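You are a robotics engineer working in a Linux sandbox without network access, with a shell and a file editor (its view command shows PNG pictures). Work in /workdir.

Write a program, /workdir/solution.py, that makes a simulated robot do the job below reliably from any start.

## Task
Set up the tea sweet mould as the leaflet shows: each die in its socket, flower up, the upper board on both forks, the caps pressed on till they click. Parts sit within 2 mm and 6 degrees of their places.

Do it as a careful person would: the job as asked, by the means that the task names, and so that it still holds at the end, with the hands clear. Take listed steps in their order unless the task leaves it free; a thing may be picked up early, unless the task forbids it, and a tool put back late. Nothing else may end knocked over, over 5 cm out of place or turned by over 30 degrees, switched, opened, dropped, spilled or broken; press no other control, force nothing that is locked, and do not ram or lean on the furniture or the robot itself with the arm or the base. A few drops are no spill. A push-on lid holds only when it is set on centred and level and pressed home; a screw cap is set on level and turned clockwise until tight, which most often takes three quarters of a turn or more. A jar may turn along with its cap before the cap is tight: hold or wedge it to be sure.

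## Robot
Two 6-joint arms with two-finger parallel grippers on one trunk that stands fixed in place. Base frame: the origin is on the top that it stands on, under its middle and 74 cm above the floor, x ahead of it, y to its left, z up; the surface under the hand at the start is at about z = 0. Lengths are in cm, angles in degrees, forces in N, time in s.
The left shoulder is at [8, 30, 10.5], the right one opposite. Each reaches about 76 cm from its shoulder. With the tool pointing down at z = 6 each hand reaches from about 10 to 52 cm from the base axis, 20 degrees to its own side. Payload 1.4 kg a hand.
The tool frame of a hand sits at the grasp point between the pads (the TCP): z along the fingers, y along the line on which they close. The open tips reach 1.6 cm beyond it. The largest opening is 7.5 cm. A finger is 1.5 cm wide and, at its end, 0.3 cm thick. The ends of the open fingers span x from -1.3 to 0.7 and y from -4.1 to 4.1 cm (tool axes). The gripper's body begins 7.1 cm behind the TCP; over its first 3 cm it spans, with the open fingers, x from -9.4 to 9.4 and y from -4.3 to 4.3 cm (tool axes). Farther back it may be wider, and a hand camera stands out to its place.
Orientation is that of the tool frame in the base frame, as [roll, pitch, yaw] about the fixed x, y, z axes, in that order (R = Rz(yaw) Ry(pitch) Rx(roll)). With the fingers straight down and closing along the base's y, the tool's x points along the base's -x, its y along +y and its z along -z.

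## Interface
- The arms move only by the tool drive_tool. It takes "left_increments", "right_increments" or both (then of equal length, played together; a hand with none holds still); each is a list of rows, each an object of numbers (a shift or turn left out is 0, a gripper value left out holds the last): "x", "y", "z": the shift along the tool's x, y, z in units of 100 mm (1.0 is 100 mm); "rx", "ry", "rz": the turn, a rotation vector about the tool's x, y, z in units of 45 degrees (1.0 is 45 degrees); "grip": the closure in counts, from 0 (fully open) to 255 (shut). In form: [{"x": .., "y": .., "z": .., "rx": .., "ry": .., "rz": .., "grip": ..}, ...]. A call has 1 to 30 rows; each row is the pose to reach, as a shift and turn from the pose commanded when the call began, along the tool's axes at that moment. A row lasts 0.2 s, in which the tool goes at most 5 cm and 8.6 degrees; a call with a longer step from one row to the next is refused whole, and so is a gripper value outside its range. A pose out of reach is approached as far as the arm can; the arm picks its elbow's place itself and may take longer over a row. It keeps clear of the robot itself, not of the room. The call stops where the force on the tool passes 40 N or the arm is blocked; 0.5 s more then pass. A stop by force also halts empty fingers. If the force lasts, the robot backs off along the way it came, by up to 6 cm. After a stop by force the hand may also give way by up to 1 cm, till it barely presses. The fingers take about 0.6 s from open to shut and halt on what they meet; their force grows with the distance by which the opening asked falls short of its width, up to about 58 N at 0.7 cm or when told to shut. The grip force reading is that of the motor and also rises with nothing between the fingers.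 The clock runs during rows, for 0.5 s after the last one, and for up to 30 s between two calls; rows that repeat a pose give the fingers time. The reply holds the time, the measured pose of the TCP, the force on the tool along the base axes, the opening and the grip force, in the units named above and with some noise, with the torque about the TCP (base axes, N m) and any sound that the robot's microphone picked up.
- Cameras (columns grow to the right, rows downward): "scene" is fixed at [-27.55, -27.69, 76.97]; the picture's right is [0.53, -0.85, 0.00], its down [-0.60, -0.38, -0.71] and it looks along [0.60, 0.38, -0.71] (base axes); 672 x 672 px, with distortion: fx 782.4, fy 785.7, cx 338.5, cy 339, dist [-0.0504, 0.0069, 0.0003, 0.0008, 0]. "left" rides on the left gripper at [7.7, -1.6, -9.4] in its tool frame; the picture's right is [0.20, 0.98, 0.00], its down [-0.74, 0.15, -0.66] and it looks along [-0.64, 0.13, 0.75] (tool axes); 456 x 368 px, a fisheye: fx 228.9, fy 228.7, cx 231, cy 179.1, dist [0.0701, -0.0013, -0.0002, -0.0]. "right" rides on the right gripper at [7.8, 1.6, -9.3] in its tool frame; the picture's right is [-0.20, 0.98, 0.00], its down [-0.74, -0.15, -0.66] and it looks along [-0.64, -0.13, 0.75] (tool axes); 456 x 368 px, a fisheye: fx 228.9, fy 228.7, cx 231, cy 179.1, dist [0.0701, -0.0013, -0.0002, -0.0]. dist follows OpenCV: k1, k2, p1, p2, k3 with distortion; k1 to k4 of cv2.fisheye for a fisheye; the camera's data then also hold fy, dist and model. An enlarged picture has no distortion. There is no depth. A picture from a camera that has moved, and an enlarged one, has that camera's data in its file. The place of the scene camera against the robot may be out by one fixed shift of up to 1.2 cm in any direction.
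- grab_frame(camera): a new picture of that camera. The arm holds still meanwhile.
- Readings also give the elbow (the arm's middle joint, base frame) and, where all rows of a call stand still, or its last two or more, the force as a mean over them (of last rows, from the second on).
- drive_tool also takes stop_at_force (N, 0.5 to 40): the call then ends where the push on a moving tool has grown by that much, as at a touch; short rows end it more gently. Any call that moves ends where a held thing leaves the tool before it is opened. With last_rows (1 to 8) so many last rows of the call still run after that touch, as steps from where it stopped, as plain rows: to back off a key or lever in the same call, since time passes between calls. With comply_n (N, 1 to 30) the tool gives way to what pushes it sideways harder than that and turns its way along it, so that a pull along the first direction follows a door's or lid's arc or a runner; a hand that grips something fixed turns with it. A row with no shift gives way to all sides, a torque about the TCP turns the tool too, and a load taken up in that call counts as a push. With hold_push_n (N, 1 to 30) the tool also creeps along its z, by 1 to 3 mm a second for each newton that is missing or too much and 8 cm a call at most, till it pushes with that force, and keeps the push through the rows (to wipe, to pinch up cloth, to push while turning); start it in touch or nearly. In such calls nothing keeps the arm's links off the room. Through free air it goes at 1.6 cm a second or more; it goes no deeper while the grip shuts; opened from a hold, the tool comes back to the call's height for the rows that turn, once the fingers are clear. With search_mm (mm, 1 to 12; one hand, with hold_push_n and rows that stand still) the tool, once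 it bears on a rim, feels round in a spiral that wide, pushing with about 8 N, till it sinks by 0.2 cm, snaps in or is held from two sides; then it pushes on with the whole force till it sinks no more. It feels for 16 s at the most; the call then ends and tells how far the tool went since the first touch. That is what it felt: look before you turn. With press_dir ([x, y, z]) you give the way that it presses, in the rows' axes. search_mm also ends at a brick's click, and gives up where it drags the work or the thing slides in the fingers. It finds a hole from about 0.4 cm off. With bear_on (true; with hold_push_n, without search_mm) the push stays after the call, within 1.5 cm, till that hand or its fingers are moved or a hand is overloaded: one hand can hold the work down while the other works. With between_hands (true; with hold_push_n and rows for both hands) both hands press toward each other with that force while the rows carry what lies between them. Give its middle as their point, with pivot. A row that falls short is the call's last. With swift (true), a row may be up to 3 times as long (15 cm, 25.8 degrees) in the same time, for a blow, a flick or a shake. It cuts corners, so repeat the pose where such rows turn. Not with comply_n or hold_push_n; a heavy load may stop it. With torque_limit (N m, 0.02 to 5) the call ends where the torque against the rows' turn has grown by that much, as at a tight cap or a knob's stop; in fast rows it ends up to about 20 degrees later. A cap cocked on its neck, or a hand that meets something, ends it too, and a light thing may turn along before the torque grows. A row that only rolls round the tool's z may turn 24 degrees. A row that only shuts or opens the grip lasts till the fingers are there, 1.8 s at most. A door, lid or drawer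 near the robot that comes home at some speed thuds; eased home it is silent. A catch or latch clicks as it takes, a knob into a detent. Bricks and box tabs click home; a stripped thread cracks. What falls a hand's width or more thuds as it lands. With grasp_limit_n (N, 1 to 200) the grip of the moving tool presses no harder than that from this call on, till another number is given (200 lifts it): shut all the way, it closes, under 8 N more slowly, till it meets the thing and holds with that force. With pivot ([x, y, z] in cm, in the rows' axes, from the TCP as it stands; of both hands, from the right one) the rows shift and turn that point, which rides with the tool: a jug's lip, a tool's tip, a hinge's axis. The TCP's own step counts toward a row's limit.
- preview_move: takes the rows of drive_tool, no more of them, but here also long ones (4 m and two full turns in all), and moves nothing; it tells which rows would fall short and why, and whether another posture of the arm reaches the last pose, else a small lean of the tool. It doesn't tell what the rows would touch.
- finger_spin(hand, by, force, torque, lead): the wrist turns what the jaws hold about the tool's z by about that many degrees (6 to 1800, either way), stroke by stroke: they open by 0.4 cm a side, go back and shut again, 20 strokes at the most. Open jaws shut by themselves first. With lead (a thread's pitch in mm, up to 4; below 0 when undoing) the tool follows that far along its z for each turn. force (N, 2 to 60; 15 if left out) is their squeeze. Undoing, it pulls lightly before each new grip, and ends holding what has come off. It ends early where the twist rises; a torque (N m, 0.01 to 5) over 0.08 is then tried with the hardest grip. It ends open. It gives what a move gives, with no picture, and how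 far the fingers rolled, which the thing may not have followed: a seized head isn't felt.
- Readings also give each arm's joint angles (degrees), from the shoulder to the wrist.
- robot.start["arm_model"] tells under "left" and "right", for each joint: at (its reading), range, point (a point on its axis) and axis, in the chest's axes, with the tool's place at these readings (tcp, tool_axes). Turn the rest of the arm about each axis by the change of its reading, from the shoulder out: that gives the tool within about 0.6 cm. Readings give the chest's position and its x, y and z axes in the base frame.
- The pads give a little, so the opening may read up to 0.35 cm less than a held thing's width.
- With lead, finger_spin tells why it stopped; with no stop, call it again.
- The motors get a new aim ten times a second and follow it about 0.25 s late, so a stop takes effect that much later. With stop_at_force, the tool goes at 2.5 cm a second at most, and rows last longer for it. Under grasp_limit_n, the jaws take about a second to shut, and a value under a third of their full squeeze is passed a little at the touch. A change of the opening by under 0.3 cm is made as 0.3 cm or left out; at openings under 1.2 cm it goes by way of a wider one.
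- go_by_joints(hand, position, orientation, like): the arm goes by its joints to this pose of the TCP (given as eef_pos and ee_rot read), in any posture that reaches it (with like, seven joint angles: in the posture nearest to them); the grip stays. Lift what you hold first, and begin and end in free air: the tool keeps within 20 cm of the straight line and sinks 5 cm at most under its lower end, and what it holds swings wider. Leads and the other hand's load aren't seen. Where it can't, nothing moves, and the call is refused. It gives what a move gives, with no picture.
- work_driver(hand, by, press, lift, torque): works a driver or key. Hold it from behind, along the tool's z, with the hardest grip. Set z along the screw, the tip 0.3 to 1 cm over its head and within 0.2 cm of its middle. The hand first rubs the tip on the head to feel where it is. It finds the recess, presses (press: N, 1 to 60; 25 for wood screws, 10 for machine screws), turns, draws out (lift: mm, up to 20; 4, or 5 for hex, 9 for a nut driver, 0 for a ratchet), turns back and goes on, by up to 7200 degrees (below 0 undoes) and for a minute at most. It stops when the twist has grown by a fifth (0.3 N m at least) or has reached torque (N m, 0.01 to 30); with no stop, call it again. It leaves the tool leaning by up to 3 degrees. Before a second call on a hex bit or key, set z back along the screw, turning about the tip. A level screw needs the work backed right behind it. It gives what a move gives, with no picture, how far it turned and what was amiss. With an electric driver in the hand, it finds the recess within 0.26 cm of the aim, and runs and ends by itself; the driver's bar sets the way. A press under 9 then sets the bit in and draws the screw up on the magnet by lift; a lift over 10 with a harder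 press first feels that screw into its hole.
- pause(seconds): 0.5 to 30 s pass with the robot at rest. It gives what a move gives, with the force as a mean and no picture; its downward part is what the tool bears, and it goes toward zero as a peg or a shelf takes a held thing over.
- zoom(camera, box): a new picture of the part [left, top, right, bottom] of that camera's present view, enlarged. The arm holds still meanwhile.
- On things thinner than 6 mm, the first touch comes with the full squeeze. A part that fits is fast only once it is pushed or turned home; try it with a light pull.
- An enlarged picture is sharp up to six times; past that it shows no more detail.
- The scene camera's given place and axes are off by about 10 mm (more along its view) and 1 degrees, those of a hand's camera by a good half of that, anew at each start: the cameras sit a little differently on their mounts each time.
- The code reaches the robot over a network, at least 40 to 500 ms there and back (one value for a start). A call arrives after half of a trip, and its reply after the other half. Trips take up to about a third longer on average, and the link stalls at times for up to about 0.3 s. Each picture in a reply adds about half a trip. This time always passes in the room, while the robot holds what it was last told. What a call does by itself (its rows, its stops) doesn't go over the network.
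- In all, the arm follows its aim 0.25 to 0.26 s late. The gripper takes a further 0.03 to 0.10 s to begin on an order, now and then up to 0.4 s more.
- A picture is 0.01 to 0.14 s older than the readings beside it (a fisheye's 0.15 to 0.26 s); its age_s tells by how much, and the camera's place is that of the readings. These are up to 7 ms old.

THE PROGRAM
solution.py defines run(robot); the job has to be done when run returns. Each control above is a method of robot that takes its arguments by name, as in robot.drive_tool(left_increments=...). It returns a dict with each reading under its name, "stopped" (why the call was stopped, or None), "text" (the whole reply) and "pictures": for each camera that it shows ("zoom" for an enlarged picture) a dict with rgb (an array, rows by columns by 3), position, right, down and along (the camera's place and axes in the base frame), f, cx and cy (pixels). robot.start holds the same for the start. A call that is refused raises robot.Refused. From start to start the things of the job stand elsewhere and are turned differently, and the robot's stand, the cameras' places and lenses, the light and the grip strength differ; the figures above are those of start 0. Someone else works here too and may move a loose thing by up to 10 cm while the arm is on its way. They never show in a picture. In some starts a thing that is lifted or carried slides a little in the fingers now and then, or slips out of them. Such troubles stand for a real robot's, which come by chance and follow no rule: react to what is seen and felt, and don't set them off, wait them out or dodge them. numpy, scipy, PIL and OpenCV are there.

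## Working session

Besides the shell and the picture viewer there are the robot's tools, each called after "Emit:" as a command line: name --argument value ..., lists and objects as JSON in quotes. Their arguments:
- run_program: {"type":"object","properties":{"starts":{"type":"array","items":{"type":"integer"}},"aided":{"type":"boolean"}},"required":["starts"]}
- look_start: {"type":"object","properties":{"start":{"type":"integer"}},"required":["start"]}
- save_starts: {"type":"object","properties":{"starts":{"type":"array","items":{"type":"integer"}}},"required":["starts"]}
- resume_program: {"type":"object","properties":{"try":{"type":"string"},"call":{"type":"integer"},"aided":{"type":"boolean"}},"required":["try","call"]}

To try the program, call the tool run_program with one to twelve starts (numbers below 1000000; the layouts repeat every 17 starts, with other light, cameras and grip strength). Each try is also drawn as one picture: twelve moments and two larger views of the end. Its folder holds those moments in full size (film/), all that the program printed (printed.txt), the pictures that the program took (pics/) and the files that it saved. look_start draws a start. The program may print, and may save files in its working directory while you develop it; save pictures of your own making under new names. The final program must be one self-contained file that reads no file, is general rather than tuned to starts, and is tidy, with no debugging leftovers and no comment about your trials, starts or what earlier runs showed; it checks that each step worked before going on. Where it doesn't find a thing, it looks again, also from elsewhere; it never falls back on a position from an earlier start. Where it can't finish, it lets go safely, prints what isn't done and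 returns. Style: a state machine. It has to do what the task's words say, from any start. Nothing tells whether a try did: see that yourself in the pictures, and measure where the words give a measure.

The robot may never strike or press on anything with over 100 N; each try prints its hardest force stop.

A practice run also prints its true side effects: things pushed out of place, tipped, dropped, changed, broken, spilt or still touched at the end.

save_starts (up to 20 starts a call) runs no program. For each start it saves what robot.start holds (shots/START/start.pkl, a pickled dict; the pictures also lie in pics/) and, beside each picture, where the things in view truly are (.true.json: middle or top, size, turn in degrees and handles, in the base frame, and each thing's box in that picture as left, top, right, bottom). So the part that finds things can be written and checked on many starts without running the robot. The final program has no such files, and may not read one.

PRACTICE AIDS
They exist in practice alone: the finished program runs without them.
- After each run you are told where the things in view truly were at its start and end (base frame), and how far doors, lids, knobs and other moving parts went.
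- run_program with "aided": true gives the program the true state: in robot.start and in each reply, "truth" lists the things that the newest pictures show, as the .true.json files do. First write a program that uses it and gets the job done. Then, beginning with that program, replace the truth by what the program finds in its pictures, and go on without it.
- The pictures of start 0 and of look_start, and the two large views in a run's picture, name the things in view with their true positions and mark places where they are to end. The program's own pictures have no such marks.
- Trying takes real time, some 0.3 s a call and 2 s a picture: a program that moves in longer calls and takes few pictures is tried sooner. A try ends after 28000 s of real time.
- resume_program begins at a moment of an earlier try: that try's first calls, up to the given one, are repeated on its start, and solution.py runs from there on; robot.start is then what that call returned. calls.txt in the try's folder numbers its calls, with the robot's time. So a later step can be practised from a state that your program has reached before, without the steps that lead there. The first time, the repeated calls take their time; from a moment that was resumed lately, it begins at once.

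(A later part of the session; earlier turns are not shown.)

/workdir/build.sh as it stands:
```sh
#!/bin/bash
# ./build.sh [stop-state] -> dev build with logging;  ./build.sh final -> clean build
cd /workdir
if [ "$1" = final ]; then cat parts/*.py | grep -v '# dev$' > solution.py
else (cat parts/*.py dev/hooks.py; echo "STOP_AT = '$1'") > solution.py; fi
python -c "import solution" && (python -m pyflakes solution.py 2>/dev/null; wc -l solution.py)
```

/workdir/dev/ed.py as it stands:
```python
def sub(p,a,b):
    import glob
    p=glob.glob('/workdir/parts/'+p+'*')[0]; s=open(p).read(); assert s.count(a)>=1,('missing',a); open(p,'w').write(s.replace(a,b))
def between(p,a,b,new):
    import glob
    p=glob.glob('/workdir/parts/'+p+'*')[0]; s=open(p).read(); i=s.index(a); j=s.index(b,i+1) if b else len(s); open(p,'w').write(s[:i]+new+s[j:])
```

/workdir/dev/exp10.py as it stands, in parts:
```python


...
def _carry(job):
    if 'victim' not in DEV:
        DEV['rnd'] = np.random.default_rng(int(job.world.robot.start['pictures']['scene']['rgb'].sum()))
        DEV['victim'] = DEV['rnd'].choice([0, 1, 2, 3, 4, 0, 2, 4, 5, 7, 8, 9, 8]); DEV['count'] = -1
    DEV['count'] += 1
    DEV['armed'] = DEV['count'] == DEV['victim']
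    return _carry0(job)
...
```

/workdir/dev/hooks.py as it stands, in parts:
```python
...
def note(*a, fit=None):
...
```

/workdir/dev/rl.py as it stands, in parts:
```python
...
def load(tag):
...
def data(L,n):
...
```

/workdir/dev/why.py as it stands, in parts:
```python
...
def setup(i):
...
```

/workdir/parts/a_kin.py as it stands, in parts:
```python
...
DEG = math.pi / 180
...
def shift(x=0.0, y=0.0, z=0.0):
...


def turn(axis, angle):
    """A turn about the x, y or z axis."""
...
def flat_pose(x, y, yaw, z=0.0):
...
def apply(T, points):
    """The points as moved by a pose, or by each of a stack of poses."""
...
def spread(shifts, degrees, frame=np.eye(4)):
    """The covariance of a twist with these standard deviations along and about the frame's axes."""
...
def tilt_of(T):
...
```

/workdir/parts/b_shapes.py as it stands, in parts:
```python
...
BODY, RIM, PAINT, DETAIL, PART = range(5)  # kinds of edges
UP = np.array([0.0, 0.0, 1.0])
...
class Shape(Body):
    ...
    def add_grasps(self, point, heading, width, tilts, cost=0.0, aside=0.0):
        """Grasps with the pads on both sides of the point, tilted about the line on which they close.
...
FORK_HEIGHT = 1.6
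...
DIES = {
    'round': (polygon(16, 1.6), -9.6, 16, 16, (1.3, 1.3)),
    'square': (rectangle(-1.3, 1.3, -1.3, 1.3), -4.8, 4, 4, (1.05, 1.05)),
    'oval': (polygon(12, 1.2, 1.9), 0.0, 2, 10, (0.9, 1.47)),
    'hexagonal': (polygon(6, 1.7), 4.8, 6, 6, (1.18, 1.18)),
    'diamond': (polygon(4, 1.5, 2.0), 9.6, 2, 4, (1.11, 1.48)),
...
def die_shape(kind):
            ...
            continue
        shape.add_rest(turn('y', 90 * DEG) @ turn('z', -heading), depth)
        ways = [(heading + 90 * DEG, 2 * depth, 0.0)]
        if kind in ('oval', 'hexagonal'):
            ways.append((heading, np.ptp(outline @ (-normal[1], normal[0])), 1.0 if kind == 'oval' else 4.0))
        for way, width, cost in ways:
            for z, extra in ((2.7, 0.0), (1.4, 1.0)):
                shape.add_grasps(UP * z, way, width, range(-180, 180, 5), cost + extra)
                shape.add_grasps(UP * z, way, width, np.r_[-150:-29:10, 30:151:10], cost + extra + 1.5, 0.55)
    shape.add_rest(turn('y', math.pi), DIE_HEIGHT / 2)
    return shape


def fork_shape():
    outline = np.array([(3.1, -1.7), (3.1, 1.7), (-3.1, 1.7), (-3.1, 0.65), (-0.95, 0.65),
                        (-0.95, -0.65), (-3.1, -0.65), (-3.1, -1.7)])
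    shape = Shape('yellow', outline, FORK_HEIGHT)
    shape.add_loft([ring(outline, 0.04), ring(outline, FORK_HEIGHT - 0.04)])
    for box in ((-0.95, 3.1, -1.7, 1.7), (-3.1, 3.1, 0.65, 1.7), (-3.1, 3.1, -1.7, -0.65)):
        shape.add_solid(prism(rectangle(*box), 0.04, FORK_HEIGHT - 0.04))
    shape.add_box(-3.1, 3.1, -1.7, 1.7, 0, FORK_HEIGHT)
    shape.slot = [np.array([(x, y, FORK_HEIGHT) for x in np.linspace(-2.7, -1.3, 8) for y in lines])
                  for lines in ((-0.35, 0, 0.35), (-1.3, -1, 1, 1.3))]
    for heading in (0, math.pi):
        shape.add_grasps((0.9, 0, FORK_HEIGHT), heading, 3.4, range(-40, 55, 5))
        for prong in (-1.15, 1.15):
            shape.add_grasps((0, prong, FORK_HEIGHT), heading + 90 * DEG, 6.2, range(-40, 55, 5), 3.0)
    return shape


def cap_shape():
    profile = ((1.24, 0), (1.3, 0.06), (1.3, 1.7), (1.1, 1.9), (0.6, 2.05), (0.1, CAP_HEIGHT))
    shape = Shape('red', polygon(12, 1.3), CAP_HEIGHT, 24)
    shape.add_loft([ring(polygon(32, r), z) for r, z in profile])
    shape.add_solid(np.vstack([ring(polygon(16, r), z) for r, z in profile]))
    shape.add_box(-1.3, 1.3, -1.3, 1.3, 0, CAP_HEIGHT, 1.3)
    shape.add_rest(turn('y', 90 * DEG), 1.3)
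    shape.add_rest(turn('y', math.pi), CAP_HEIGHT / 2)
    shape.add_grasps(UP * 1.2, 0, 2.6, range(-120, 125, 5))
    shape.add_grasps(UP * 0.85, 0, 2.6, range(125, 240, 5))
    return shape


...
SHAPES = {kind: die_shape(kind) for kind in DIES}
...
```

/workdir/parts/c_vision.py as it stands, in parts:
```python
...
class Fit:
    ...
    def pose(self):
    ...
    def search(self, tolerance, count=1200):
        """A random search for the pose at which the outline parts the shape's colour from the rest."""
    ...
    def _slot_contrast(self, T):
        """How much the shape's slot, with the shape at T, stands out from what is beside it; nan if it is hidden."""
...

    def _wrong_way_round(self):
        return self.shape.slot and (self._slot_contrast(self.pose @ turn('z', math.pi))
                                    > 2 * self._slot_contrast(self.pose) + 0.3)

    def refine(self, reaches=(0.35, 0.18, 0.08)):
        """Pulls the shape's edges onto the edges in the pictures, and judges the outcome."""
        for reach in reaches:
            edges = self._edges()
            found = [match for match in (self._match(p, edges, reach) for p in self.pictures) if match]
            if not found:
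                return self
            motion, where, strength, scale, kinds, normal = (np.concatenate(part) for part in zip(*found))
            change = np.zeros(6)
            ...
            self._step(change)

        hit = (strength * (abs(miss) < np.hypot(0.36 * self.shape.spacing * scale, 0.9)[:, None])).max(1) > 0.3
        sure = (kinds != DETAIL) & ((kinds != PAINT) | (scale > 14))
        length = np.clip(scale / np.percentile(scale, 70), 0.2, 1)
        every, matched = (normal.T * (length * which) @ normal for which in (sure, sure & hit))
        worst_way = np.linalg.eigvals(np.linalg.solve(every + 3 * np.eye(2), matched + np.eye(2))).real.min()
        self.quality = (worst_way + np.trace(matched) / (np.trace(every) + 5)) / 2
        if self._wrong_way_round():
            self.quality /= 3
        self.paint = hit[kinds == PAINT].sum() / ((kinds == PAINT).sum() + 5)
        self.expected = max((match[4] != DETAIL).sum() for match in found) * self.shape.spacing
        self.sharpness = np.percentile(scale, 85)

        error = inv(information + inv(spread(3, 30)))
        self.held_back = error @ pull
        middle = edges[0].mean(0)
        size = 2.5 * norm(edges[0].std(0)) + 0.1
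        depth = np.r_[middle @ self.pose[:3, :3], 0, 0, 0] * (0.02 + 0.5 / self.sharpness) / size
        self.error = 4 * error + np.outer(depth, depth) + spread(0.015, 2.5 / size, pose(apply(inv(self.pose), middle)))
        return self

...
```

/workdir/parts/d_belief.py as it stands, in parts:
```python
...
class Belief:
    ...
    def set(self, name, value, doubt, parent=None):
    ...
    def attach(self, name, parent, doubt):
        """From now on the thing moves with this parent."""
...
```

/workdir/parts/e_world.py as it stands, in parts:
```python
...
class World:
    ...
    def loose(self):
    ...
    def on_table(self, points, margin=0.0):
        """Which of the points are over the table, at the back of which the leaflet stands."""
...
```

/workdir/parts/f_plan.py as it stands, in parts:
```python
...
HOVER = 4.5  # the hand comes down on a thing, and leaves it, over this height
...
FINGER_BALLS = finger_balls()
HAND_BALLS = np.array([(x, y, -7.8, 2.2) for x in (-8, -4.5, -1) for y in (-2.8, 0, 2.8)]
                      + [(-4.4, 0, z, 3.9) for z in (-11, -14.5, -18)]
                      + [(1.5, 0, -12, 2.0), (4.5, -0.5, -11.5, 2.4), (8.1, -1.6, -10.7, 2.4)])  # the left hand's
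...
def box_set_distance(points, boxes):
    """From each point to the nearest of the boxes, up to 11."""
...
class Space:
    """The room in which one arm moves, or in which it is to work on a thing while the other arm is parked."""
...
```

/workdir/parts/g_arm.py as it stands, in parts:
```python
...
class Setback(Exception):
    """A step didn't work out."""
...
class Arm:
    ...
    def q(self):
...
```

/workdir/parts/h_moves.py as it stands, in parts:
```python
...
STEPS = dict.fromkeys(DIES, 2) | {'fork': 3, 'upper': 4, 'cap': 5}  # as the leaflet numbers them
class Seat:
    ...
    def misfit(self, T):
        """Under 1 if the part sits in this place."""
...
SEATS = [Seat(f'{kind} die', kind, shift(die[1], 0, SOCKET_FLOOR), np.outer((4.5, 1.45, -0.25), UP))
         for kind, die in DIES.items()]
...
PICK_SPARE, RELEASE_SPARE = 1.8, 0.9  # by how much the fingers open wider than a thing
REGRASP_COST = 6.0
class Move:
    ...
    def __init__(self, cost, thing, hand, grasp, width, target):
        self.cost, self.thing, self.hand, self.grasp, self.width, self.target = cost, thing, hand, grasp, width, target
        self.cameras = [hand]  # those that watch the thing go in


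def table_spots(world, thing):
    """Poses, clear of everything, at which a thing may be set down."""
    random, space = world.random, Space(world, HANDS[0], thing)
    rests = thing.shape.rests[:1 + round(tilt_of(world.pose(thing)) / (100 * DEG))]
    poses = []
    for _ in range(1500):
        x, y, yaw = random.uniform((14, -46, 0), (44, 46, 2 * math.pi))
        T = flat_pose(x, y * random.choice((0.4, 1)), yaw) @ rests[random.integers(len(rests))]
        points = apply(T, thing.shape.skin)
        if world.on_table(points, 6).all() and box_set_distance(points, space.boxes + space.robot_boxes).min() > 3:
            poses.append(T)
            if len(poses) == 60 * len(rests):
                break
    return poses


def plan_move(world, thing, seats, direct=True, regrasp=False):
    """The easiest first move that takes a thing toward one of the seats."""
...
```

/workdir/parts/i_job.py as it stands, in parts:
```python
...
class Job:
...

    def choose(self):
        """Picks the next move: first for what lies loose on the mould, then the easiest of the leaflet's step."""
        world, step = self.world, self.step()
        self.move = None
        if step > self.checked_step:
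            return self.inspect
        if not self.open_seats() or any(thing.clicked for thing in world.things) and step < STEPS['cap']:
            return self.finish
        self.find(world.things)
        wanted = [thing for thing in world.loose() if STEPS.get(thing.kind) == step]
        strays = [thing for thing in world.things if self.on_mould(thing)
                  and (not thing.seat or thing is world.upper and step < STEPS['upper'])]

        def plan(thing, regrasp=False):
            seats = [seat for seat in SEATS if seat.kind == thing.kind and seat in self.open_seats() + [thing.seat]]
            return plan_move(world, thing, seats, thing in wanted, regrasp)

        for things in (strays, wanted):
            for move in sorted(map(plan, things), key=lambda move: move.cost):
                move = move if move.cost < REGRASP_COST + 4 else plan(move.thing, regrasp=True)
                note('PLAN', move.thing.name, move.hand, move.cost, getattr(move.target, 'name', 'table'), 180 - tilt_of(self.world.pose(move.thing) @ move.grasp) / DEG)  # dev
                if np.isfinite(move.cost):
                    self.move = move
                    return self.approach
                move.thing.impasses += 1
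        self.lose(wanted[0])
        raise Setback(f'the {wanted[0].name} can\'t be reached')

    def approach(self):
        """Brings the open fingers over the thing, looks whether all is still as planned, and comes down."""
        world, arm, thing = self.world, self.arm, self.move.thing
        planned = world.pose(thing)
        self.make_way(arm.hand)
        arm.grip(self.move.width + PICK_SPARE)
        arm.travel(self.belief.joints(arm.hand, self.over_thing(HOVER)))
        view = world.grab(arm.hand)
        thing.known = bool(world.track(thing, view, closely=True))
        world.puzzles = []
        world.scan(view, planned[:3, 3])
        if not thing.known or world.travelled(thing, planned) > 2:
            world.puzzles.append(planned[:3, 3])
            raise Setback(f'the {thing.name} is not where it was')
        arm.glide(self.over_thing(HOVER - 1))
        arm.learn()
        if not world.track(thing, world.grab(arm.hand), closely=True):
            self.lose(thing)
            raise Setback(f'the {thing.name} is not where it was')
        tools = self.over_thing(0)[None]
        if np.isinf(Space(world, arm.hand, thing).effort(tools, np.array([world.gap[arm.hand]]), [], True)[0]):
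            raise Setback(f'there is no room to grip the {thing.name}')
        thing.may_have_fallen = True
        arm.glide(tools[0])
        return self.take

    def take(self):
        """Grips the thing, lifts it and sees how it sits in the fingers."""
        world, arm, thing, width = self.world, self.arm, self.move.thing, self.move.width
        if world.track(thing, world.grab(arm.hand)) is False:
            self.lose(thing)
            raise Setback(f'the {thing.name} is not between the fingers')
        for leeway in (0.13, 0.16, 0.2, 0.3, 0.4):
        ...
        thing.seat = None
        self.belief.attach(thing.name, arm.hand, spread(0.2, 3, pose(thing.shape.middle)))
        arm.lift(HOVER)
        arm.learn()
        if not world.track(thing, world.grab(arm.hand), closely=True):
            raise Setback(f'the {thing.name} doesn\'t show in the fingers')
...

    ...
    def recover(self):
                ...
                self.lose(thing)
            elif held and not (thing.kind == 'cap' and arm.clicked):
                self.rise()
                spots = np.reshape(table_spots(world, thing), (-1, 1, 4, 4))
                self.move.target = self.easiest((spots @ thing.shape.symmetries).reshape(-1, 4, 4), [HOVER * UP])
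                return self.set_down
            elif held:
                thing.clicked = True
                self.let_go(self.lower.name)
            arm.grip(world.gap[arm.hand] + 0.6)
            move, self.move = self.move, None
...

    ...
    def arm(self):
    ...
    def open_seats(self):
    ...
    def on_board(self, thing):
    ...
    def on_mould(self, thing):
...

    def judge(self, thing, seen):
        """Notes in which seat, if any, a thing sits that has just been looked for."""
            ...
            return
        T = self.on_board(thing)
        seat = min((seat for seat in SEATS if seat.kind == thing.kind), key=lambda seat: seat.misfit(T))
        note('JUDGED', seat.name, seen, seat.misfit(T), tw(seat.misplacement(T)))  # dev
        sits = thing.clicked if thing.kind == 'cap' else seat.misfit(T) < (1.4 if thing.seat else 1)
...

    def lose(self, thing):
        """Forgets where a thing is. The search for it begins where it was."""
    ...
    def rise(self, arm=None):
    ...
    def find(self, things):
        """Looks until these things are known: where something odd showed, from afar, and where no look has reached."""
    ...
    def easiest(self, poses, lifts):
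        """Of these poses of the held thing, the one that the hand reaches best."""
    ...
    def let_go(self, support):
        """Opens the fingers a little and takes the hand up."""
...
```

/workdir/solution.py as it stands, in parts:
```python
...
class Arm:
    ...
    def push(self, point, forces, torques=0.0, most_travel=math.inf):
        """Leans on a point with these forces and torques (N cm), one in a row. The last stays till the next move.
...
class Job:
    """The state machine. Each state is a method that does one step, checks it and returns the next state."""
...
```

View /tmp/a.png

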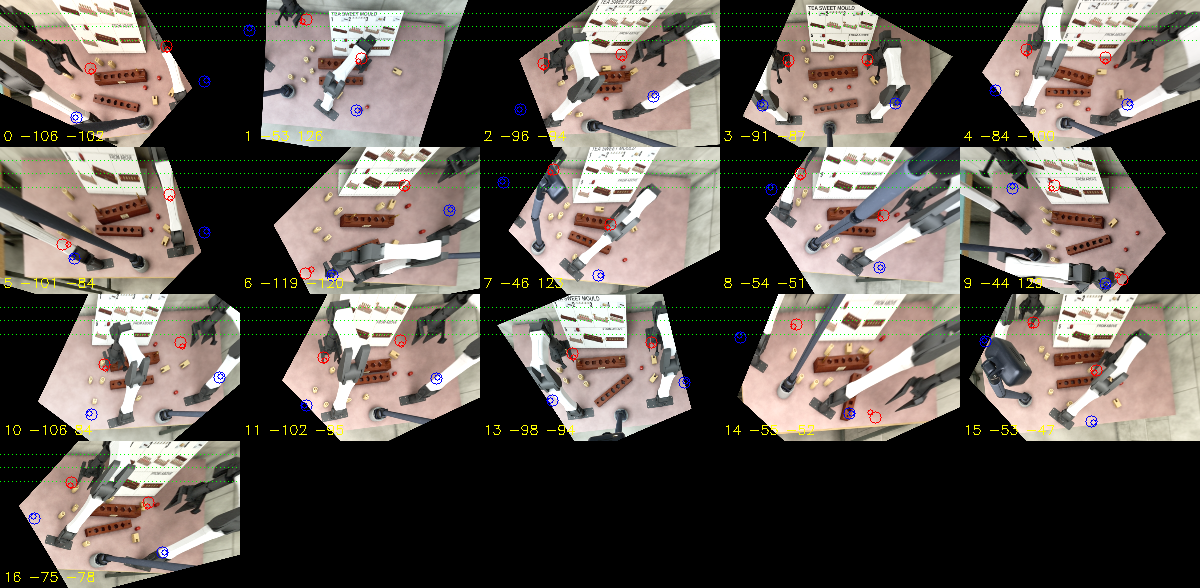

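```bash
cd /workdir && ls runs/025_start10/pics | tail -3; ls runs/022_start48/pics | grep "^44[0-5]" | tr '\n' ' '; cat dev/rl.py | head -20; python -c "
from PIL import Image; import numpy as np,glob
f=[glob.glob(x)[0] for x in ['runs/022_start48/pics/443_zoom*.png','runs/023_start39/pics/357_zoom*.png']]
Image.fromarray(np.hstack([np.array(Image.open(x).convert('RGB').resize((600,600))) for x in f])).save('/tmp/b.png')"
```

```text
597_zoom.png
598_zoom.json
598_zoom.png
442_right.json 442_right.png 443_zoom.json 443_zoom.png 445_right.json 445_right.png import glob,pickle,cv2
def load(tag):
    d=sorted(glob.glob('/workdir/runs/*'+tag))[-1]; L=pickle.load(open(d+'/log.pkl','rb'))
    files=sorted(glob.glob(d+'/pics/*.png'),key=lambda f:int(f.split('/')[-1].split('_')[0]))[3:]
    calls=[n for n,(_,_,r) in enumerate(L['log']) if n and isinstance(r,dict) and r['pictures']]
    L['file']=dict(zip(calls,files)); L['dir']=d
    return L
def data(L,n):
    (c,d),=L['log'][n][2]['pictures'].items(); return {**d,'rgb':cv2.imread(L['file'][n])[...,::-1].copy()}Traceback (most recent call last):
  File "<string>", line 3, in <module>
    f=[glob.glob(x)[0] for x in ['runs/022_start48/pics/443_zoom*.png','runs/023_start39/pics/357_zoom*.png']]
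       ~~~~~~~~~~~~^^^
IndexError: list index out of range
```

```bash
cd /workdir/dev && cat > pic.py <<'EOF'
"""pic.py SIZE RUN:CALL ... -> /tmp/b.png"""
import sys; from rl import *; import numpy as np
s=int(sys.argv[1]); out=[]
for a in sys.argv[2:]:
    t,n=a.split(':'); im=data(load(t),int(n))['rgb'][...,::-1]; out.append(cv2.resize(im,(s*im.shape[1]//im.shape[0],s),interpolation=cv2.INTER_AREA))
cv2.imwrite('/tmp/b.png',np.hstack(out))
EOF
python pic.py 400 025_start10:531 022_start48:443 023_start39:357
```

```text
(no output)
```

View /tmp/b.png

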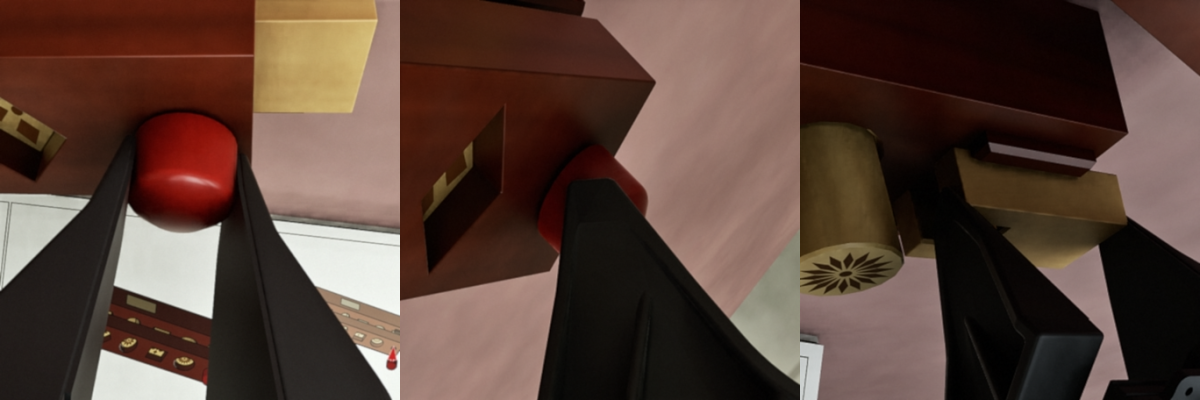

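```bash
cd /workdir/dev && cat > _e.py <<'EOF'
from ed import *
sub('b',"shape.add_grasps(UP * 1.2, 0, 2.6, range(-120, 125, 5))","shape.add_grasps(UP * 1.4, 0, 2.6, range(-120, 125, 5))")
sub('b',"""        shape.add_grasps((0.9, 0, FORK_HEIGHT), heading, 3.4, range(-40, 55, 5))
""","""        for x, cost in ((0.9, 0.0), (2.1, 4.0)):
            shape.add_grasps((x, 0, FORK_HEIGHT + 0.1), heading, 3.4, range(-40, 55, 5), cost)
""")
sub('h',"""        self.cameras = [hand]  # those that watch the thing go in
""","""        self.cameras = [hand]  # those that watch the thing go in
        self.sliding = False  # whether the thing needs no lifting
""")
between('i',"    def choose(self)","    def approach",'''    def choose(self):
        """Picks the next move: first for what lies loose on the mould, then the easiest of the leaflet's step."""
        world, step = self.world, self.step()
        self.move = None
        if step > self.checked_step:
            return self.inspect
        self.find(world.things)
        wanted = [thing for thing in world.loose() if STEPS.get(thing.kind) == step]
        strays = [thing for thing in world.things if self.on_mould(thing)
                  and (not thing.seat or thing is world.upper and step < STEPS['upper'])]
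        for thing in filter(self.short_of_post, wanted):
            move = plan_move(world, thing, [self.nearest_seat(thing)])
            note('PLAN', move.thing.name, move.hand, move.cost, 'slide', 0)  # dev
            if np.isfinite(move.cost) and len(thing.failures) % 3 < 2:
                self.move, move.sliding = move, True
                return self.approach
        if not self.open_seats() or any(thing.clicked for thing in world.things) and step < STEPS['cap']:
            return self.finish

        def plan(thing, regrasp=False):
            seats = [seat for seat in SEATS if seat.kind == thing.kind and seat in self.open_seats() + [thing.seat]]
            return plan_move(world, thing, seats, thing in wanted, regrasp)

        for things in (strays, wanted):
            for move in sorted(map(plan, things), key=lambda move: move.cost):
                move = move if move.cost < REGRASP_COST + 4 else plan(move.thing, regrasp=True)
                note('PLAN', move.thing.name, move.hand, move.cost, getattr(move.target, 'name', 'table'), 180 - tilt_of(self.world.pose(move.thing) @ move.grasp) / DEG)  # dev
                if np.isfinite(move.cost):
                    self.move = move
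                    return self.approach
                move.thing.impasses += 1
        self.lose(wanted[0])
        raise Setback(f'the {wanted[0].name} can\\'t be reached')

''')
sub('i',"""        self.belief.attach(thing.name, arm.hand, spread(0.2, 3, pose(thing.shape.middle)))
""","""        self.belief.attach(thing.name, arm.hand, spread(0.2, 3, pose(thing.shape.middle)))
        if self.move.sliding:
            return self.slide
""")
sub('i',"""            elif held and not (thing.kind == 'cap' and arm.clicked):
                self.rise()
                spots = np.reshape(table_spots(world, thing), (-1, 1, 4, 4))
                self.move.target = self.easiest((spots @ thing.shape.symmetries).reshape(-1, 4, 4), [HOVER * UP])
                return self.set_down
            elif held:
                thing.clicked = True
                self.let_go(self.lower.name)
""","""            elif held and (self.move.sliding or thing.kind == 'cap' and arm.clicked):
                thing.clicked = thing.kind == 'cap'
                self.let_go(self.lower.name)
            elif held:
                self.rise()
                spots = np.reshape(table_spots(world, thing), (-1, 1, 4, 4))
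                self.move.target = self.easiest((spots @ thing.shape.symmetries).reshape(-1, 4, 4), [HOVER * UP])
                return self.set_down
""")
sub('i',"""    def judge(self, thing, seen):""","""    def nearest_seat(self, thing):
        T = self.on_board(thing)
        return min((seat for seat in SEATS if seat.kind == thing.kind), key=lambda seat: seat.misfit(T))

    def short_of_post(self, thing):
        \"\"\"Whether the thing is a fork that lies between its rails and only has to slide further in.\"\"\"
        seat, T = self.nearest_seat(thing), self.on_board(thing)
        return thing.kind == 'fork' and any(seat.misfit(T @ shift(-x)) < 1 for x in np.arange(0, 1.2, 0.1))

    def judge(self, thing, seen):""")
sub('i',"""        T = self.on_board(thing)
        seat = min((seat for seat in SEATS if seat.kind == thing.kind), key=lambda seat: seat.misfit(T))
        note(""","""        seat, T = self.nearest_seat(thing), self.on_board(thing)
        note(""")
EOF
python _e.py; rm _e.py; cd ..; ./build.sh; ./n 12 | awk '$1>=205 && $1<=540' | grep -E "JUDGED fork|INSERTED|SETB|PLAN|WIGG|in hand|identify square|gap|track square.*q0.[0-5]" | cut -c1-130
cat > dev/top.py <<'EOF'
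"""top.py KIND N [seed]: plan for a toppled thing at random places"""
from why import *
kind=sys.argv[1]; rng=np.random.default_rng(int(sys.argv[3]) if len(sys.argv)>3 else 0); out=[]
for n in range(int(sys.argv[2])):
    i=rng.choice([1,2,3,4,5,6,7,8,9,10,11,13,14,15,16]); j,w=setup(i); th=next(t for t in w.things if t.kind==kind)
    for t in w.things:
        if t is not th and t.kind in STEPS and (t.kind in DIES or STEPS[t.kind]<STEPS[kind]):
            t.seat=next(s for s in j.open_seats() if s.kind==t.kind); w.belief.set(t.name,t.seat.place,spread(.05,.1),w.lower.name)
    sp=Space(w,'left',th)
    while True:
        r=rng.integers(1,len(th.shape.rests)-(rng.random()<.8)); T=flat_pose(*w.pose(w.lower)[:2,3]+rng.normal(size=2)*(13,20),rng.uniform(0,7))@th.shape.rests[r]; P=apply(T,th.shape.skin)
        d=box_set_distance(P,sp.boxes+sp.robot_boxes).min()
        if d>.3 and w.on_table(P).all(): break
    w.belief.set(th.name,T,spread(.05,.1)); t0=time.time()
    for th.impasses in range(4):
        m=plan_move(w,th,[s for s in j.open_seats() if s.kind==kind][:1],True,True)
        if np.isfinite(m.cost): break
    out.append('%d:r%d(%.0f,%.0f)d%.0f=%.0f%s'%(i,r,*T[:2,3],d,m.cost,'*'*th.impasses))
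print(kind,'%.0fs'%(time.time()-t0),sum('inf' in o for o in out),' '.join(out))
EOF
cd dev; (for k in diamond oval round; do timeout 500 python top.py $k 10; done > /tmp/f1.txt 2>&1 & for k in cap square hexagonal; do timeout 500 python top.py $k 10; done > /tmp/f2.txt 2>&1; wait); cat /tmp/f?.txt
```

```text
2249 solution.py
207 281s in hand [-0.1 0.1 3.7 -3.1 -16.7 -2.1]
219 298s identify square left rival 0.31 [30.1 -3.6 1.3] -75.00 90.00 F146 q0.95 p0.00 e18 s49 [-1.8 1.4 0.7 0.1 -2.3 -0.1]
219 298s PLAN square die right 13.30 table 50.00
225 324s track square die right 2.19 F148 q0.57 p0.00 e27 s84 [-1.6 2.2 1.3 0.3 -0.0 0.4]
229 326s track square die right 1.57 F154 q0.55 p0.00 e27 s91 [-0.2 0.9 1.2 0.3 -0.1 0.4]
232 329s track square die right 2.85 F156 q0.53 p0.00 e27 s105 [0.6 -0.3 -2.2 -0.8 -0.8 -1.1]
233 331s gap 2.49 2.60
236 334s track square die right 0.68 F158 q0.47 p0.00 e20 s108 [0.5 -1.0 0.1 -2.0 0.4 0.7]
236 334s SETBACK the square die doesn't show in the fingers
242 347s track square die right 0.85 F160 q0.47 p0.00 e20 s107 [0.2 1.4 -0.3 1.8 1.1 0.6]
250 356s identify square right rival 0.39 [15.2 -10.9 4.0] 0.00 180.00 F164 q0.96 p0.00 e18 s63 [-1.5 -0.8 -1.0 0.3 0.3 -22.4]
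261 378s PLAN square die right 28.11 table 39.99
276 411s gap 2.52 2.60
279 413s in hand [0.3 -0.2 -0.2 -0.4 -1.2 -0.5]
290 433s identify square right rival 0.60 [35.3 -16.0 1.3] 180.00 90.00 F180 q0.95 p0.00 e18 s48 [3.6 0.2 -1.1 0.1 -6.3 0.2]
291 433s PLAN square die left 13.44 table 50.00
305 467s gap 2.49 2.60
308 470s in hand [-1.4 0.2 -0.0 0.0 0.5 -0.2]
320 490s identify square left rival 0.38 [21.2 -8.0 0.0] 45.00 0.00 F192 q0.97 p0.93 e27 s59 [0.0 0.3 0.8 0.1 -0.0 -11.3]
320 490s PLAN square die left 0.52 square die 5.00
331 507s gap 2.49 2.60
334 509s in hand [0.5 0.1 -0.4 0.1 -0.0 -0.1]
349 528s INSERTED square die [-0.1 -0.7 0.9 -0.1 0.0 -0.1]
354 534s PLAN diamond die left 15.29 table 20.00
365 548s gap 2.29 2.40
368 551s in hand [-0.1 0.1 -1.2 -0.1 -0.2 -0.0]
379 566s PLAN diamond die left 2.58 diamond die 20.00
390 585s gap 2.29 2.40
393 587s in hand [0.6 0.1 -0.7 -0.1 0.1 -0.0]
404 603s INSERTED diamond die [-0.2 -0.4 0.6 -0.3 -0.0 0.0]
409 608s PLAN fork 2 left 0.73 fork by the round die 5.02
420 623s gap 3.31 3.40
423 625s in hand [0.5 0.0 -0.3 -0.5 -0.3 0.2]
442 646s INSERTED fork by the round die [0.1 -0.1 -0.1 0.0 -0.0 0.5]
448 654s JUDGED fork by the round die True 0.19 [0.3 0.1 0.1 0.6 0.2 0.5]
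448 654s PLAN fork 1 right 4.72 fork by the diamond die 35.01
461 675s gap 3.28 3.40
464 678s in hand [-0.6 -0.1 -0.2 -0.1 -0.3 -1.2]
490 714s INSERTED fork by the diamond die [1.3 -0.2 1.6 -0.3 0.1 -0.1]
496 722s JUDGED fork by the diamond die True 1.11 [1.6 0.0 0.7 0.1 -0.4 -0.3]
496 722s SETBACK the fork by the diamond die is not in its place
508 738s JUDGED fork by the round die True 0.19 [0.3 0.1 0.1 0.1 0.1 0.5]
515 743s JUDGED fork by the diamond die True 0.28 [0.4 0.2 0.1 0.5 -0.3 -0.3]
515 743s PLAN upper board left 0.88 upper board 9.98
529 762s gap 5.57 5.60
532 764s in hand [-0.6 -0.1 -0.6 0.6 -0.2 -0.0]
diamond 19s 6 14:r2(36,-69)d11=inf*** 13:r2(35,1)d1=20* 8:r1(55,-21)d3=33 4:r2(39,-12)d1=inf*** 2:r2(19,17)d8=22 8:r1(39,-33)d4=32 14:r2(41,-12)d4=inf*** 6:r2(34,-10)d3=inf*** 1:r2(35,11)d11=inf*** 5:r1(61,-22)d2=inf***
oval 7s 0 14:r2(36,-69)d11=31 13:r2(35,1)d0=16 8:r1(55,-21)d2=15 4:r2(39,-12)d1=32 2:r2(19,17)d8=20 8:r1(39,-33)d4=22 14:r2(41,-12)d4=28 6:r2(34,-10)d3=28 1:r2(35,11)d11=28 5:r1(61,-22)d2=34
round 13s 0 14:r1(36,-69)d11=15 14:r1(29,-32)d2=14 2:r1(33,14)d6=13 5:r1(50,6)d0=22 14:r1(42,-43)d1=13 16:r1(46,1)d2=18 7:r1(59,-19)d2=17 7:r1(40,-41)d1=15 8:r1(51,-25)d3=15 2:r1(46,-11)d3=14
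cap 8s 2 14:r1(44,-19)d3=15 10:r2(45,-37)d11=inf*** 13:r1(34,2)d1=10 11:r1(34,30)d7=13 8:r1(37,-25)d4=15 10:r1(49,-12)d1=14 15:r1(53,-5)d1=inf*** 3:r1(48,2)d5=19 16:r1(21,-2)d10=13 11:r1(29,-23)d4=14
square 4s 1 14:r1(36,-69)d11=17 14:r1(29,-32)d2=15 2:r1(33,14)d6=14 5:r1(44,-16)d0=inf*** 11:r1(57,27)d4=13 13:r1(58,47)d11=17 6:r1(34,23)d3=15 14:r1(43,13)d7=19 10:r1(47,50)d11=14 16:r1(22,16)d2=17
hexagonal 10s 0 14:r1(36,-69)d11=26 14:r1(29,-32)d2=26 2:r1(33,14)d6=24 5:r1(50,6)d0=35 14:r1(42,-43)d1=24 16:r1(46,1)d2=27 7:r1(59,-19)d2=29 7:r1(40,-41)d1=26 8:r1(51,-25)d2=27 2:r1(46,-11)d3=25
```

```bash
cd /workdir/dev && cat ../runs/02[235]*/notes.txt | grep -E "track [a-z]+ die" | python -c "
import sys,re,numpy as np
R=np.array([[float(x) for x in re.search(r' q(\S+) p(\S+) e(\S+) s(\S+)',l).groups()]+[['round','square','oval','hexagonal','diamond'].index(l.split()[3])] for l in sys.stdin])
for k in range(5):
    r=R[(R[:,4]==k)&(R[:,0]>.45)&(R[:,2]>23)]
    print(k,[(lo,len(x),np.percentile(x[:,1],[0,1,5,50]).round(2).tolist()) for lo,hi in((14,25),(25,40),(40,200)) for x in [r[(r[:,3]>lo)&(r[:,3]<=hi)]] if len(x)])
"
cat > _e.py <<'EOF'
from ed import *
sub('b',"""                shape.add_grasps(UP * z, way, width, np.r_[-150:-29:10, 30:151:10], cost + extra + 1.5, 0.55)
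""","""                for aside in (0.55, 0.9)[:1 + (kind == 'diamond')]:  # for a die that lies on its side
                    shape.add_grasps(UP * z, way, width, np.r_[-150:-29:10, 30:151:10], cost + extra + 3 * aside, aside)
""")
EOF
python _e.py; rm _e.py; cd ..; ./build.sh; cd dev; (timeout 500 python top.py diamond 10 > /tmp/f1.txt &  timeout 500 python top.py cap 14 1 > /tmp/f2.txt; wait); cat /tmp/f?.txt
```

```text
0 [(14, 21, [0.28, 0.28, 0.3, 0.69]), (25, 3, [0.35, 0.35, 0.36, 0.44]), (40, 274, [0.54, 0.57, 0.58, 0.77])]
1 [(14, 31, [0.78, 0.79, 0.82, 0.93]), (25, 4, [0.5, 0.51, 0.55, 0.88]), (40, 73, [0.0, 0.0, 0.69, 0.96])]
2 [(14, 25, [0.3, 0.31, 0.37, 0.86]), (25, 7, [0.51, 0.51, 0.53, 0.59]), (40, 275, [0.4, 0.44, 0.61, 0.83])]
3 [(14, 40, [0.42, 0.47, 0.6, 0.95]), (25, 9, [0.66, 0.66, 0.68, 0.82]), (40, 179, [0.58, 0.62, 0.81, 0.94])]
4 [(14, 36, [0.77, 0.78, 0.8, 0.93]), (25, 3, [0.92, 0.92, 0.92, 0.94]), (40, 80, [0.58, 0.83, 0.94, 0.97])]
2250 solution.py
diamond 21s 5 14:r2(36,-69)d11=inf*** 13:r2(35,1)d1=21 8:r1(55,-21)d3=21 4:r2(39,-12)d1=inf*** 2:r2(19,17)d8=22 8:r1(39,-33)d4=32 14:r2(41,-12)d4=inf*** 6:r2(34,-10)d3=27 1:r2(35,11)d11=inf*** 5:r1(61,-22)d2=inf***
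cap 50s 6 8:r2(41,-35)d9=inf*** 15:r1(57,-12)d0=inf*** 15:r1(43,28)d5=17 7:r1(24,-17)d11=7 1:r1(40,-38)d7=7 9:r1(38,-10)d1=inf*** 2:r1(24,-1)d7=13 11:r1(20,20)d11=13 5:r2(43,30)d5=inf*** 16:r1(16,-26)d6=12 14:r1(18,12)d8=13 3:r1(48,28)d11=13 9:r1(71,-22)d11=inf*** 6:r2(29,15)d6=inf***
```

```bash
cd /workdir/dev && cat > t11.py <<'EOF'
from why import *
# table clearance of each grasp for each rest
for kind in ('diamond','cap','square','oval'):
    sh=SHAPES[kind]; tools,widths,costs=(np.array(c) for c in zip(*sh.grasps))
    for n,rest in enumerate(sh.rests):
        best={}
        for S in sh.symmetries:
            G=rest@S@tools; tilt=np.arccos(np.clip(-G[:,2,2],-1,1))/DEG
            P=apply(G,FINGER_BALLS[:,:3])+np.sign(FINGER_BALLS[:,1:2])*(G[:,:3,1]*(widths+PICK_SPARE)[:,None]/2)[:,None]
            c=np.minimum((P[...,2]-FINGER_BALLS[:,3]).min(1),(apply(G,HAND_BALLS[:,:3])[...,2]-HAND_BALLS[:,3]).min(1))
            for k in np.flatnonzero((tilt<65)&(abs(G[:,2,1])<.55)):
                a=round(math.atan2(tools[k,2,0],-tools[k,2,2])/DEG)
                if a%10==0: best[a]=max(best.get(a,-9),c[k])
        print(kind,n,' '.join('%d:%.1f'%(a,best[a]) for a in sorted(best) if best[a]>-.6))
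print(FINGER_BALLS[FINGER_BALLS[:,1]>0][:9].round(2).tolist())
EOF
python t11.py
```

```text
diamond 0 -50:1.5 -40:2.1 -30:2.1 -20:2.1 -10:2.1 0:2.1 10:2.0 20:2.0 30:2.0 40:0.5
diamond 1 -140:0.4 -130:0.8 -120:0.9 -110:0.9 -100:1.0 -90:1.1 -80:1.0 -70:0.9 -60:0.7 40:0.8 50:0.8 60:0.9 70:0.9 80:1.0 90:1.1 100:1.0 110:0.9 120:0.7
diamond 2 -140:0.8 -130:0.8 -120:0.9 -110:0.9 -100:1.0 -90:1.1 -80:1.0 -70:0.9 -60:0.7 40:0.4 50:0.8 60:0.9 70:0.9 80:1.0 90:1.1 100:1.0 110:0.9 120:0.7
diamond 3 -170:1.9 -160:1.9 -150:1.9 -140:0.4 130:1.4 140:2.0 150:2.0 160:2.0 170:2.0 180:2.0
cap 0 -50:0.2 -40:0.8 -30:0.8 -20:0.8 -10:0.8 0:0.8 10:0.7 20:0.7 30:0.7
cap 1 -140:0.1 -130:0.7 -120:0.7 -110:0.8 -100:0.9 -90:1.0 -80:0.8 -70:0.7 -60:0.6 40:0.1 50:0.7 60:0.7 70:0.8 80:0.9 90:1.0 100:0.8 110:0.7 120:0.6
cap 2 -170:0.6 -160:0.5 -150:0.5 130:0.1 140:0.6 150:0.6 160:0.6 170:0.6 180:0.6
square 0 -50:1.5 -40:2.1 -30:2.1 -20:2.1 -10:2.1 0:2.1 10:2.0 20:2.0 30:2.0 40:0.5
square 1 -140:0.7 -130:1.2 -120:1.3 -110:1.3 -100:1.4 -90:1.5 -80:1.4 -70:1.3 -60:1.2 -50:-0.3 40:0.7 50:1.2 60:1.3 70:1.3 80:1.4 90:1.5 100:1.4 110:1.3 120:1.2 130:-0.3
square 2 -170:1.9 -160:1.9 -150:1.9 -140:0.4 130:1.4 140:2.0 150:2.0 160:2.0 170:2.0 180:2.0
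oval 0 -50:1.5 -40:2.1 -30:2.1 -20:2.1 -10:2.1 0:2.1 10:2.0 20:2.0 30:2.0 40:0.5
oval 1 -140:0.6 -130:1.1 -120:1.2 -110:1.2 -100:1.3 -90:1.4 -80:1.3 -70:1.1 -60:1.0 -50:-0.5 40:0.6 50:1.1 60:1.2 70:1.2 80:1.3 90:1.4 100:1.3 110:1.1 120:1.0 130:-0.5
oval 2 -140:0.6 -130:1.1 -120:1.2 -110:1.2 -100:1.3 -90:1.4 -80:1.3 -70:1.1 -60:1.0 -50:-0.5 40:0.6 50:1.1 60:1.2 70:1.2 80:1.3 90:1.4 100:1.3 110:1.1 120:1.0 130:-0.5
oval 3 -170:1.9 -160:1.9 -150:1.9 -140:0.4 130:1.4 140:2.0 150:2.0 160:2.0 170:2.0 180:2.0
[[-0.75, 0.19, 1.0, 0.19], [-0.32, 0.19, 1.0, 0.19], [0.1, 0.19, 1.0, 0.19], [0.53, 0.19, 1.0, 0.19], [-1.3, 0.24, 0.3, 0.29], [-0.7, 0.24, 0.3, 0.29], [-0.1, 0.24, 0.3, 0.29], [0.5, 0.24, 0.3, 0.29], [-1.93, 0.3, -0.5, 0.4]]
```

```bash
cd /workdir/dev && cat > _e.py <<'EOF'
from ed import *
sub('b',"""                for aside in (0.55, 0.9)[:1 + (kind == 'diamond')]:  # for a die that lies on its side
                    shape.add_grasps(UP * z, way, width, np.r_[-150:-29:10, 30:151:10], cost + extra + 3 * aside, aside)
""","""                shape.add_grasps(UP * z, way, width, np.r_[-150:-29:10, 30:151:10], cost + extra + 1.5, 0.55)
""")
sub('h',"rests = thing.shape.rests[:1 + round(tilt_of(world.pose(thing)) / (100 * DEG))]",
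 "rests = [rest for rest in thing.shape.rests if tilt_of(rest) < tilt_of(world.pose(thing)) + 40 * DEG]")
between('c',"    def _wrong_way_round","    def refine",'''    def _slot_is_opposite(self):
        return self.shape.slot and (self._slot_contrast(self.pose @ turn('z', math.pi))
                                    > 2 * self._slot_contrast(self.pose) + 0.3)

''')
sub('c',"""        if self._wrong_way_round():
            self.quality /= 3
        self.paint = hit[kinds == PAINT].sum() / ((kinds == PAINT).sum() + 5)
""","""        self.paint = hit[kinds == PAINT].sum() / ((kinds == PAINT).sum() + 5)
        if (sure & (kinds == PAINT)).sum() > 40 and self.paint < 0.12 or self._slot_is_opposite():
            self.quality /= 3  # the thing is the other way round
""")
EOF
python _e.py; rm _e.py; cd ..; ./build.sh; cd dev; (timeout 500 python top.py diamond 10 > /tmp/f1.txt &  timeout 500 python top.py diamond 10 1 > /tmp/f2.txt; wait); cat /tmp/f?.txt
```

```text
2249 solution.py
diamond 26s 1 14:r2(36,-69)d11=34 13:r2(35,1)d1=35 8:r1(55,-21)d3=43 4:r2(39,-12)d1=35 2:r2(19,17)d8=23 8:r1(39,-33)d4=37 14:r2(41,-12)d4=35 6:r2(34,-10)d3=33 1:r2(35,11)d11=32 5:r1(61,-22)d2=inf***
diamond 7s 0 8:r2(42,-37)d6=32 15:r2(40,-17)d3=34 9:r1(35,-11)d1=41 11:r2(46,16)d1=37* 15:r1(51,-35)d1=35 14:r2(48,-18)d1=36 14:r1(19,-28)d8=35 14:r2(22,-20)d3=33 11:r2(16,7)d7=33 6:r2(18,-10)d7=33
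```

```bash
cd /workdir && cat runs/01[4-9]*/notes.txt runs/02*/notes.txt | grep SETBACK | sed 's/^[0-9]* [0-9]*s SETBACK//; s/row [0-9]*/row/' | cut -c1-70 | sed -E 's/(round|square|oval|hexagonal|diamond) die/die/; s/(fork|cap) [12]/\1/; s/(left|right) hand/hand/' | sort | uniq -c | sort -rn | head -24
cd dev; cat > _e.py <<'EOF'
from ed import *
between('i',"    def slide(self)","    def press",'''    def slide(self):
        """Slides the fork up to its post: lightly, unless the upper board lies on it."""
        place = self.world.pose(self.lower) @ self.move.target.place
        force = 5.5 if self.world.upper.seat else 2.5
        forces = np.outer((0, 0.4, 0.8, 1, 1, 0.4, 0), -force * place[:3, 0]) - UP
        self.arm.push(place[:3, 3], forces, most_travel=force / 2)
        return self.release

''')
EOF
python _e.py; rm _e.py; cd ..
cat > dev/exp11.py <<'EOF'


# practice: forks are left 4.5 mm out until the first cap has clicked
_slide0, _press0 = Job.slide, Job.press
for _s in SEATS:
    if _s.kind == 'fork': _s.way[:, 0] = 0.45; _s.leeway = (0.9, 0.3, 0.25)
def slide(job): return _slide0(job) if job.move.sliding else job.release
def press(job):
    for s in SEATS:
        if s.kind == 'fork': s.leeway = (0.14, 0.3, 0.25)
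    job.checked_step = 0
    return _press0(job)
Job.slide, Job.press = slide, press
EOF
sed -i 's/choice(\[0, 1, 2, 3, 4, 0, 2, 4, 5, 7, 8, 9, 8\])/choice([0, 1, 2, 3, 4, 0, 1, 2, 3, 4, 5, 6])/' dev/exp10.py
./build.sh && cat dev/exp10.py dev/exp11.py >> solution.py
```

```text
     21  a pose was out of reach
     18  no way is free
     16  the die is not where it was
     16  row steps farther than a row can; nothing moved
     13  the die can't be reached
     13  the cap can't be reached
     10  let go in practice
      8  the lower board has moved
      8  stopped in row (hand): the arm was blocked; the commanded pose i
      8  a pose is out of reach
      7  the fork is not where it was
      6  the fork by the die is not in its place
      5  the fork by the die doesn't go in
      5  stopped in row (hand): the arm was blocked (forearm on something
      4  the upper board is not where it was
      4  the upper board doesn't go in
      4  stopped in row (hand): the held thing left the tool; the comman
      3  stopped in row (hand): the force on the tool passed its limit at
      2  there is no room to grip the die
      2  the cap is not where it was
      2  stopped in row (hand): the held thing left the tool; the command
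      1  the upper board is not in its place
      1  the fork sits badly in the fingers
      1  the fingers missed the fork
2251 solution.py
```

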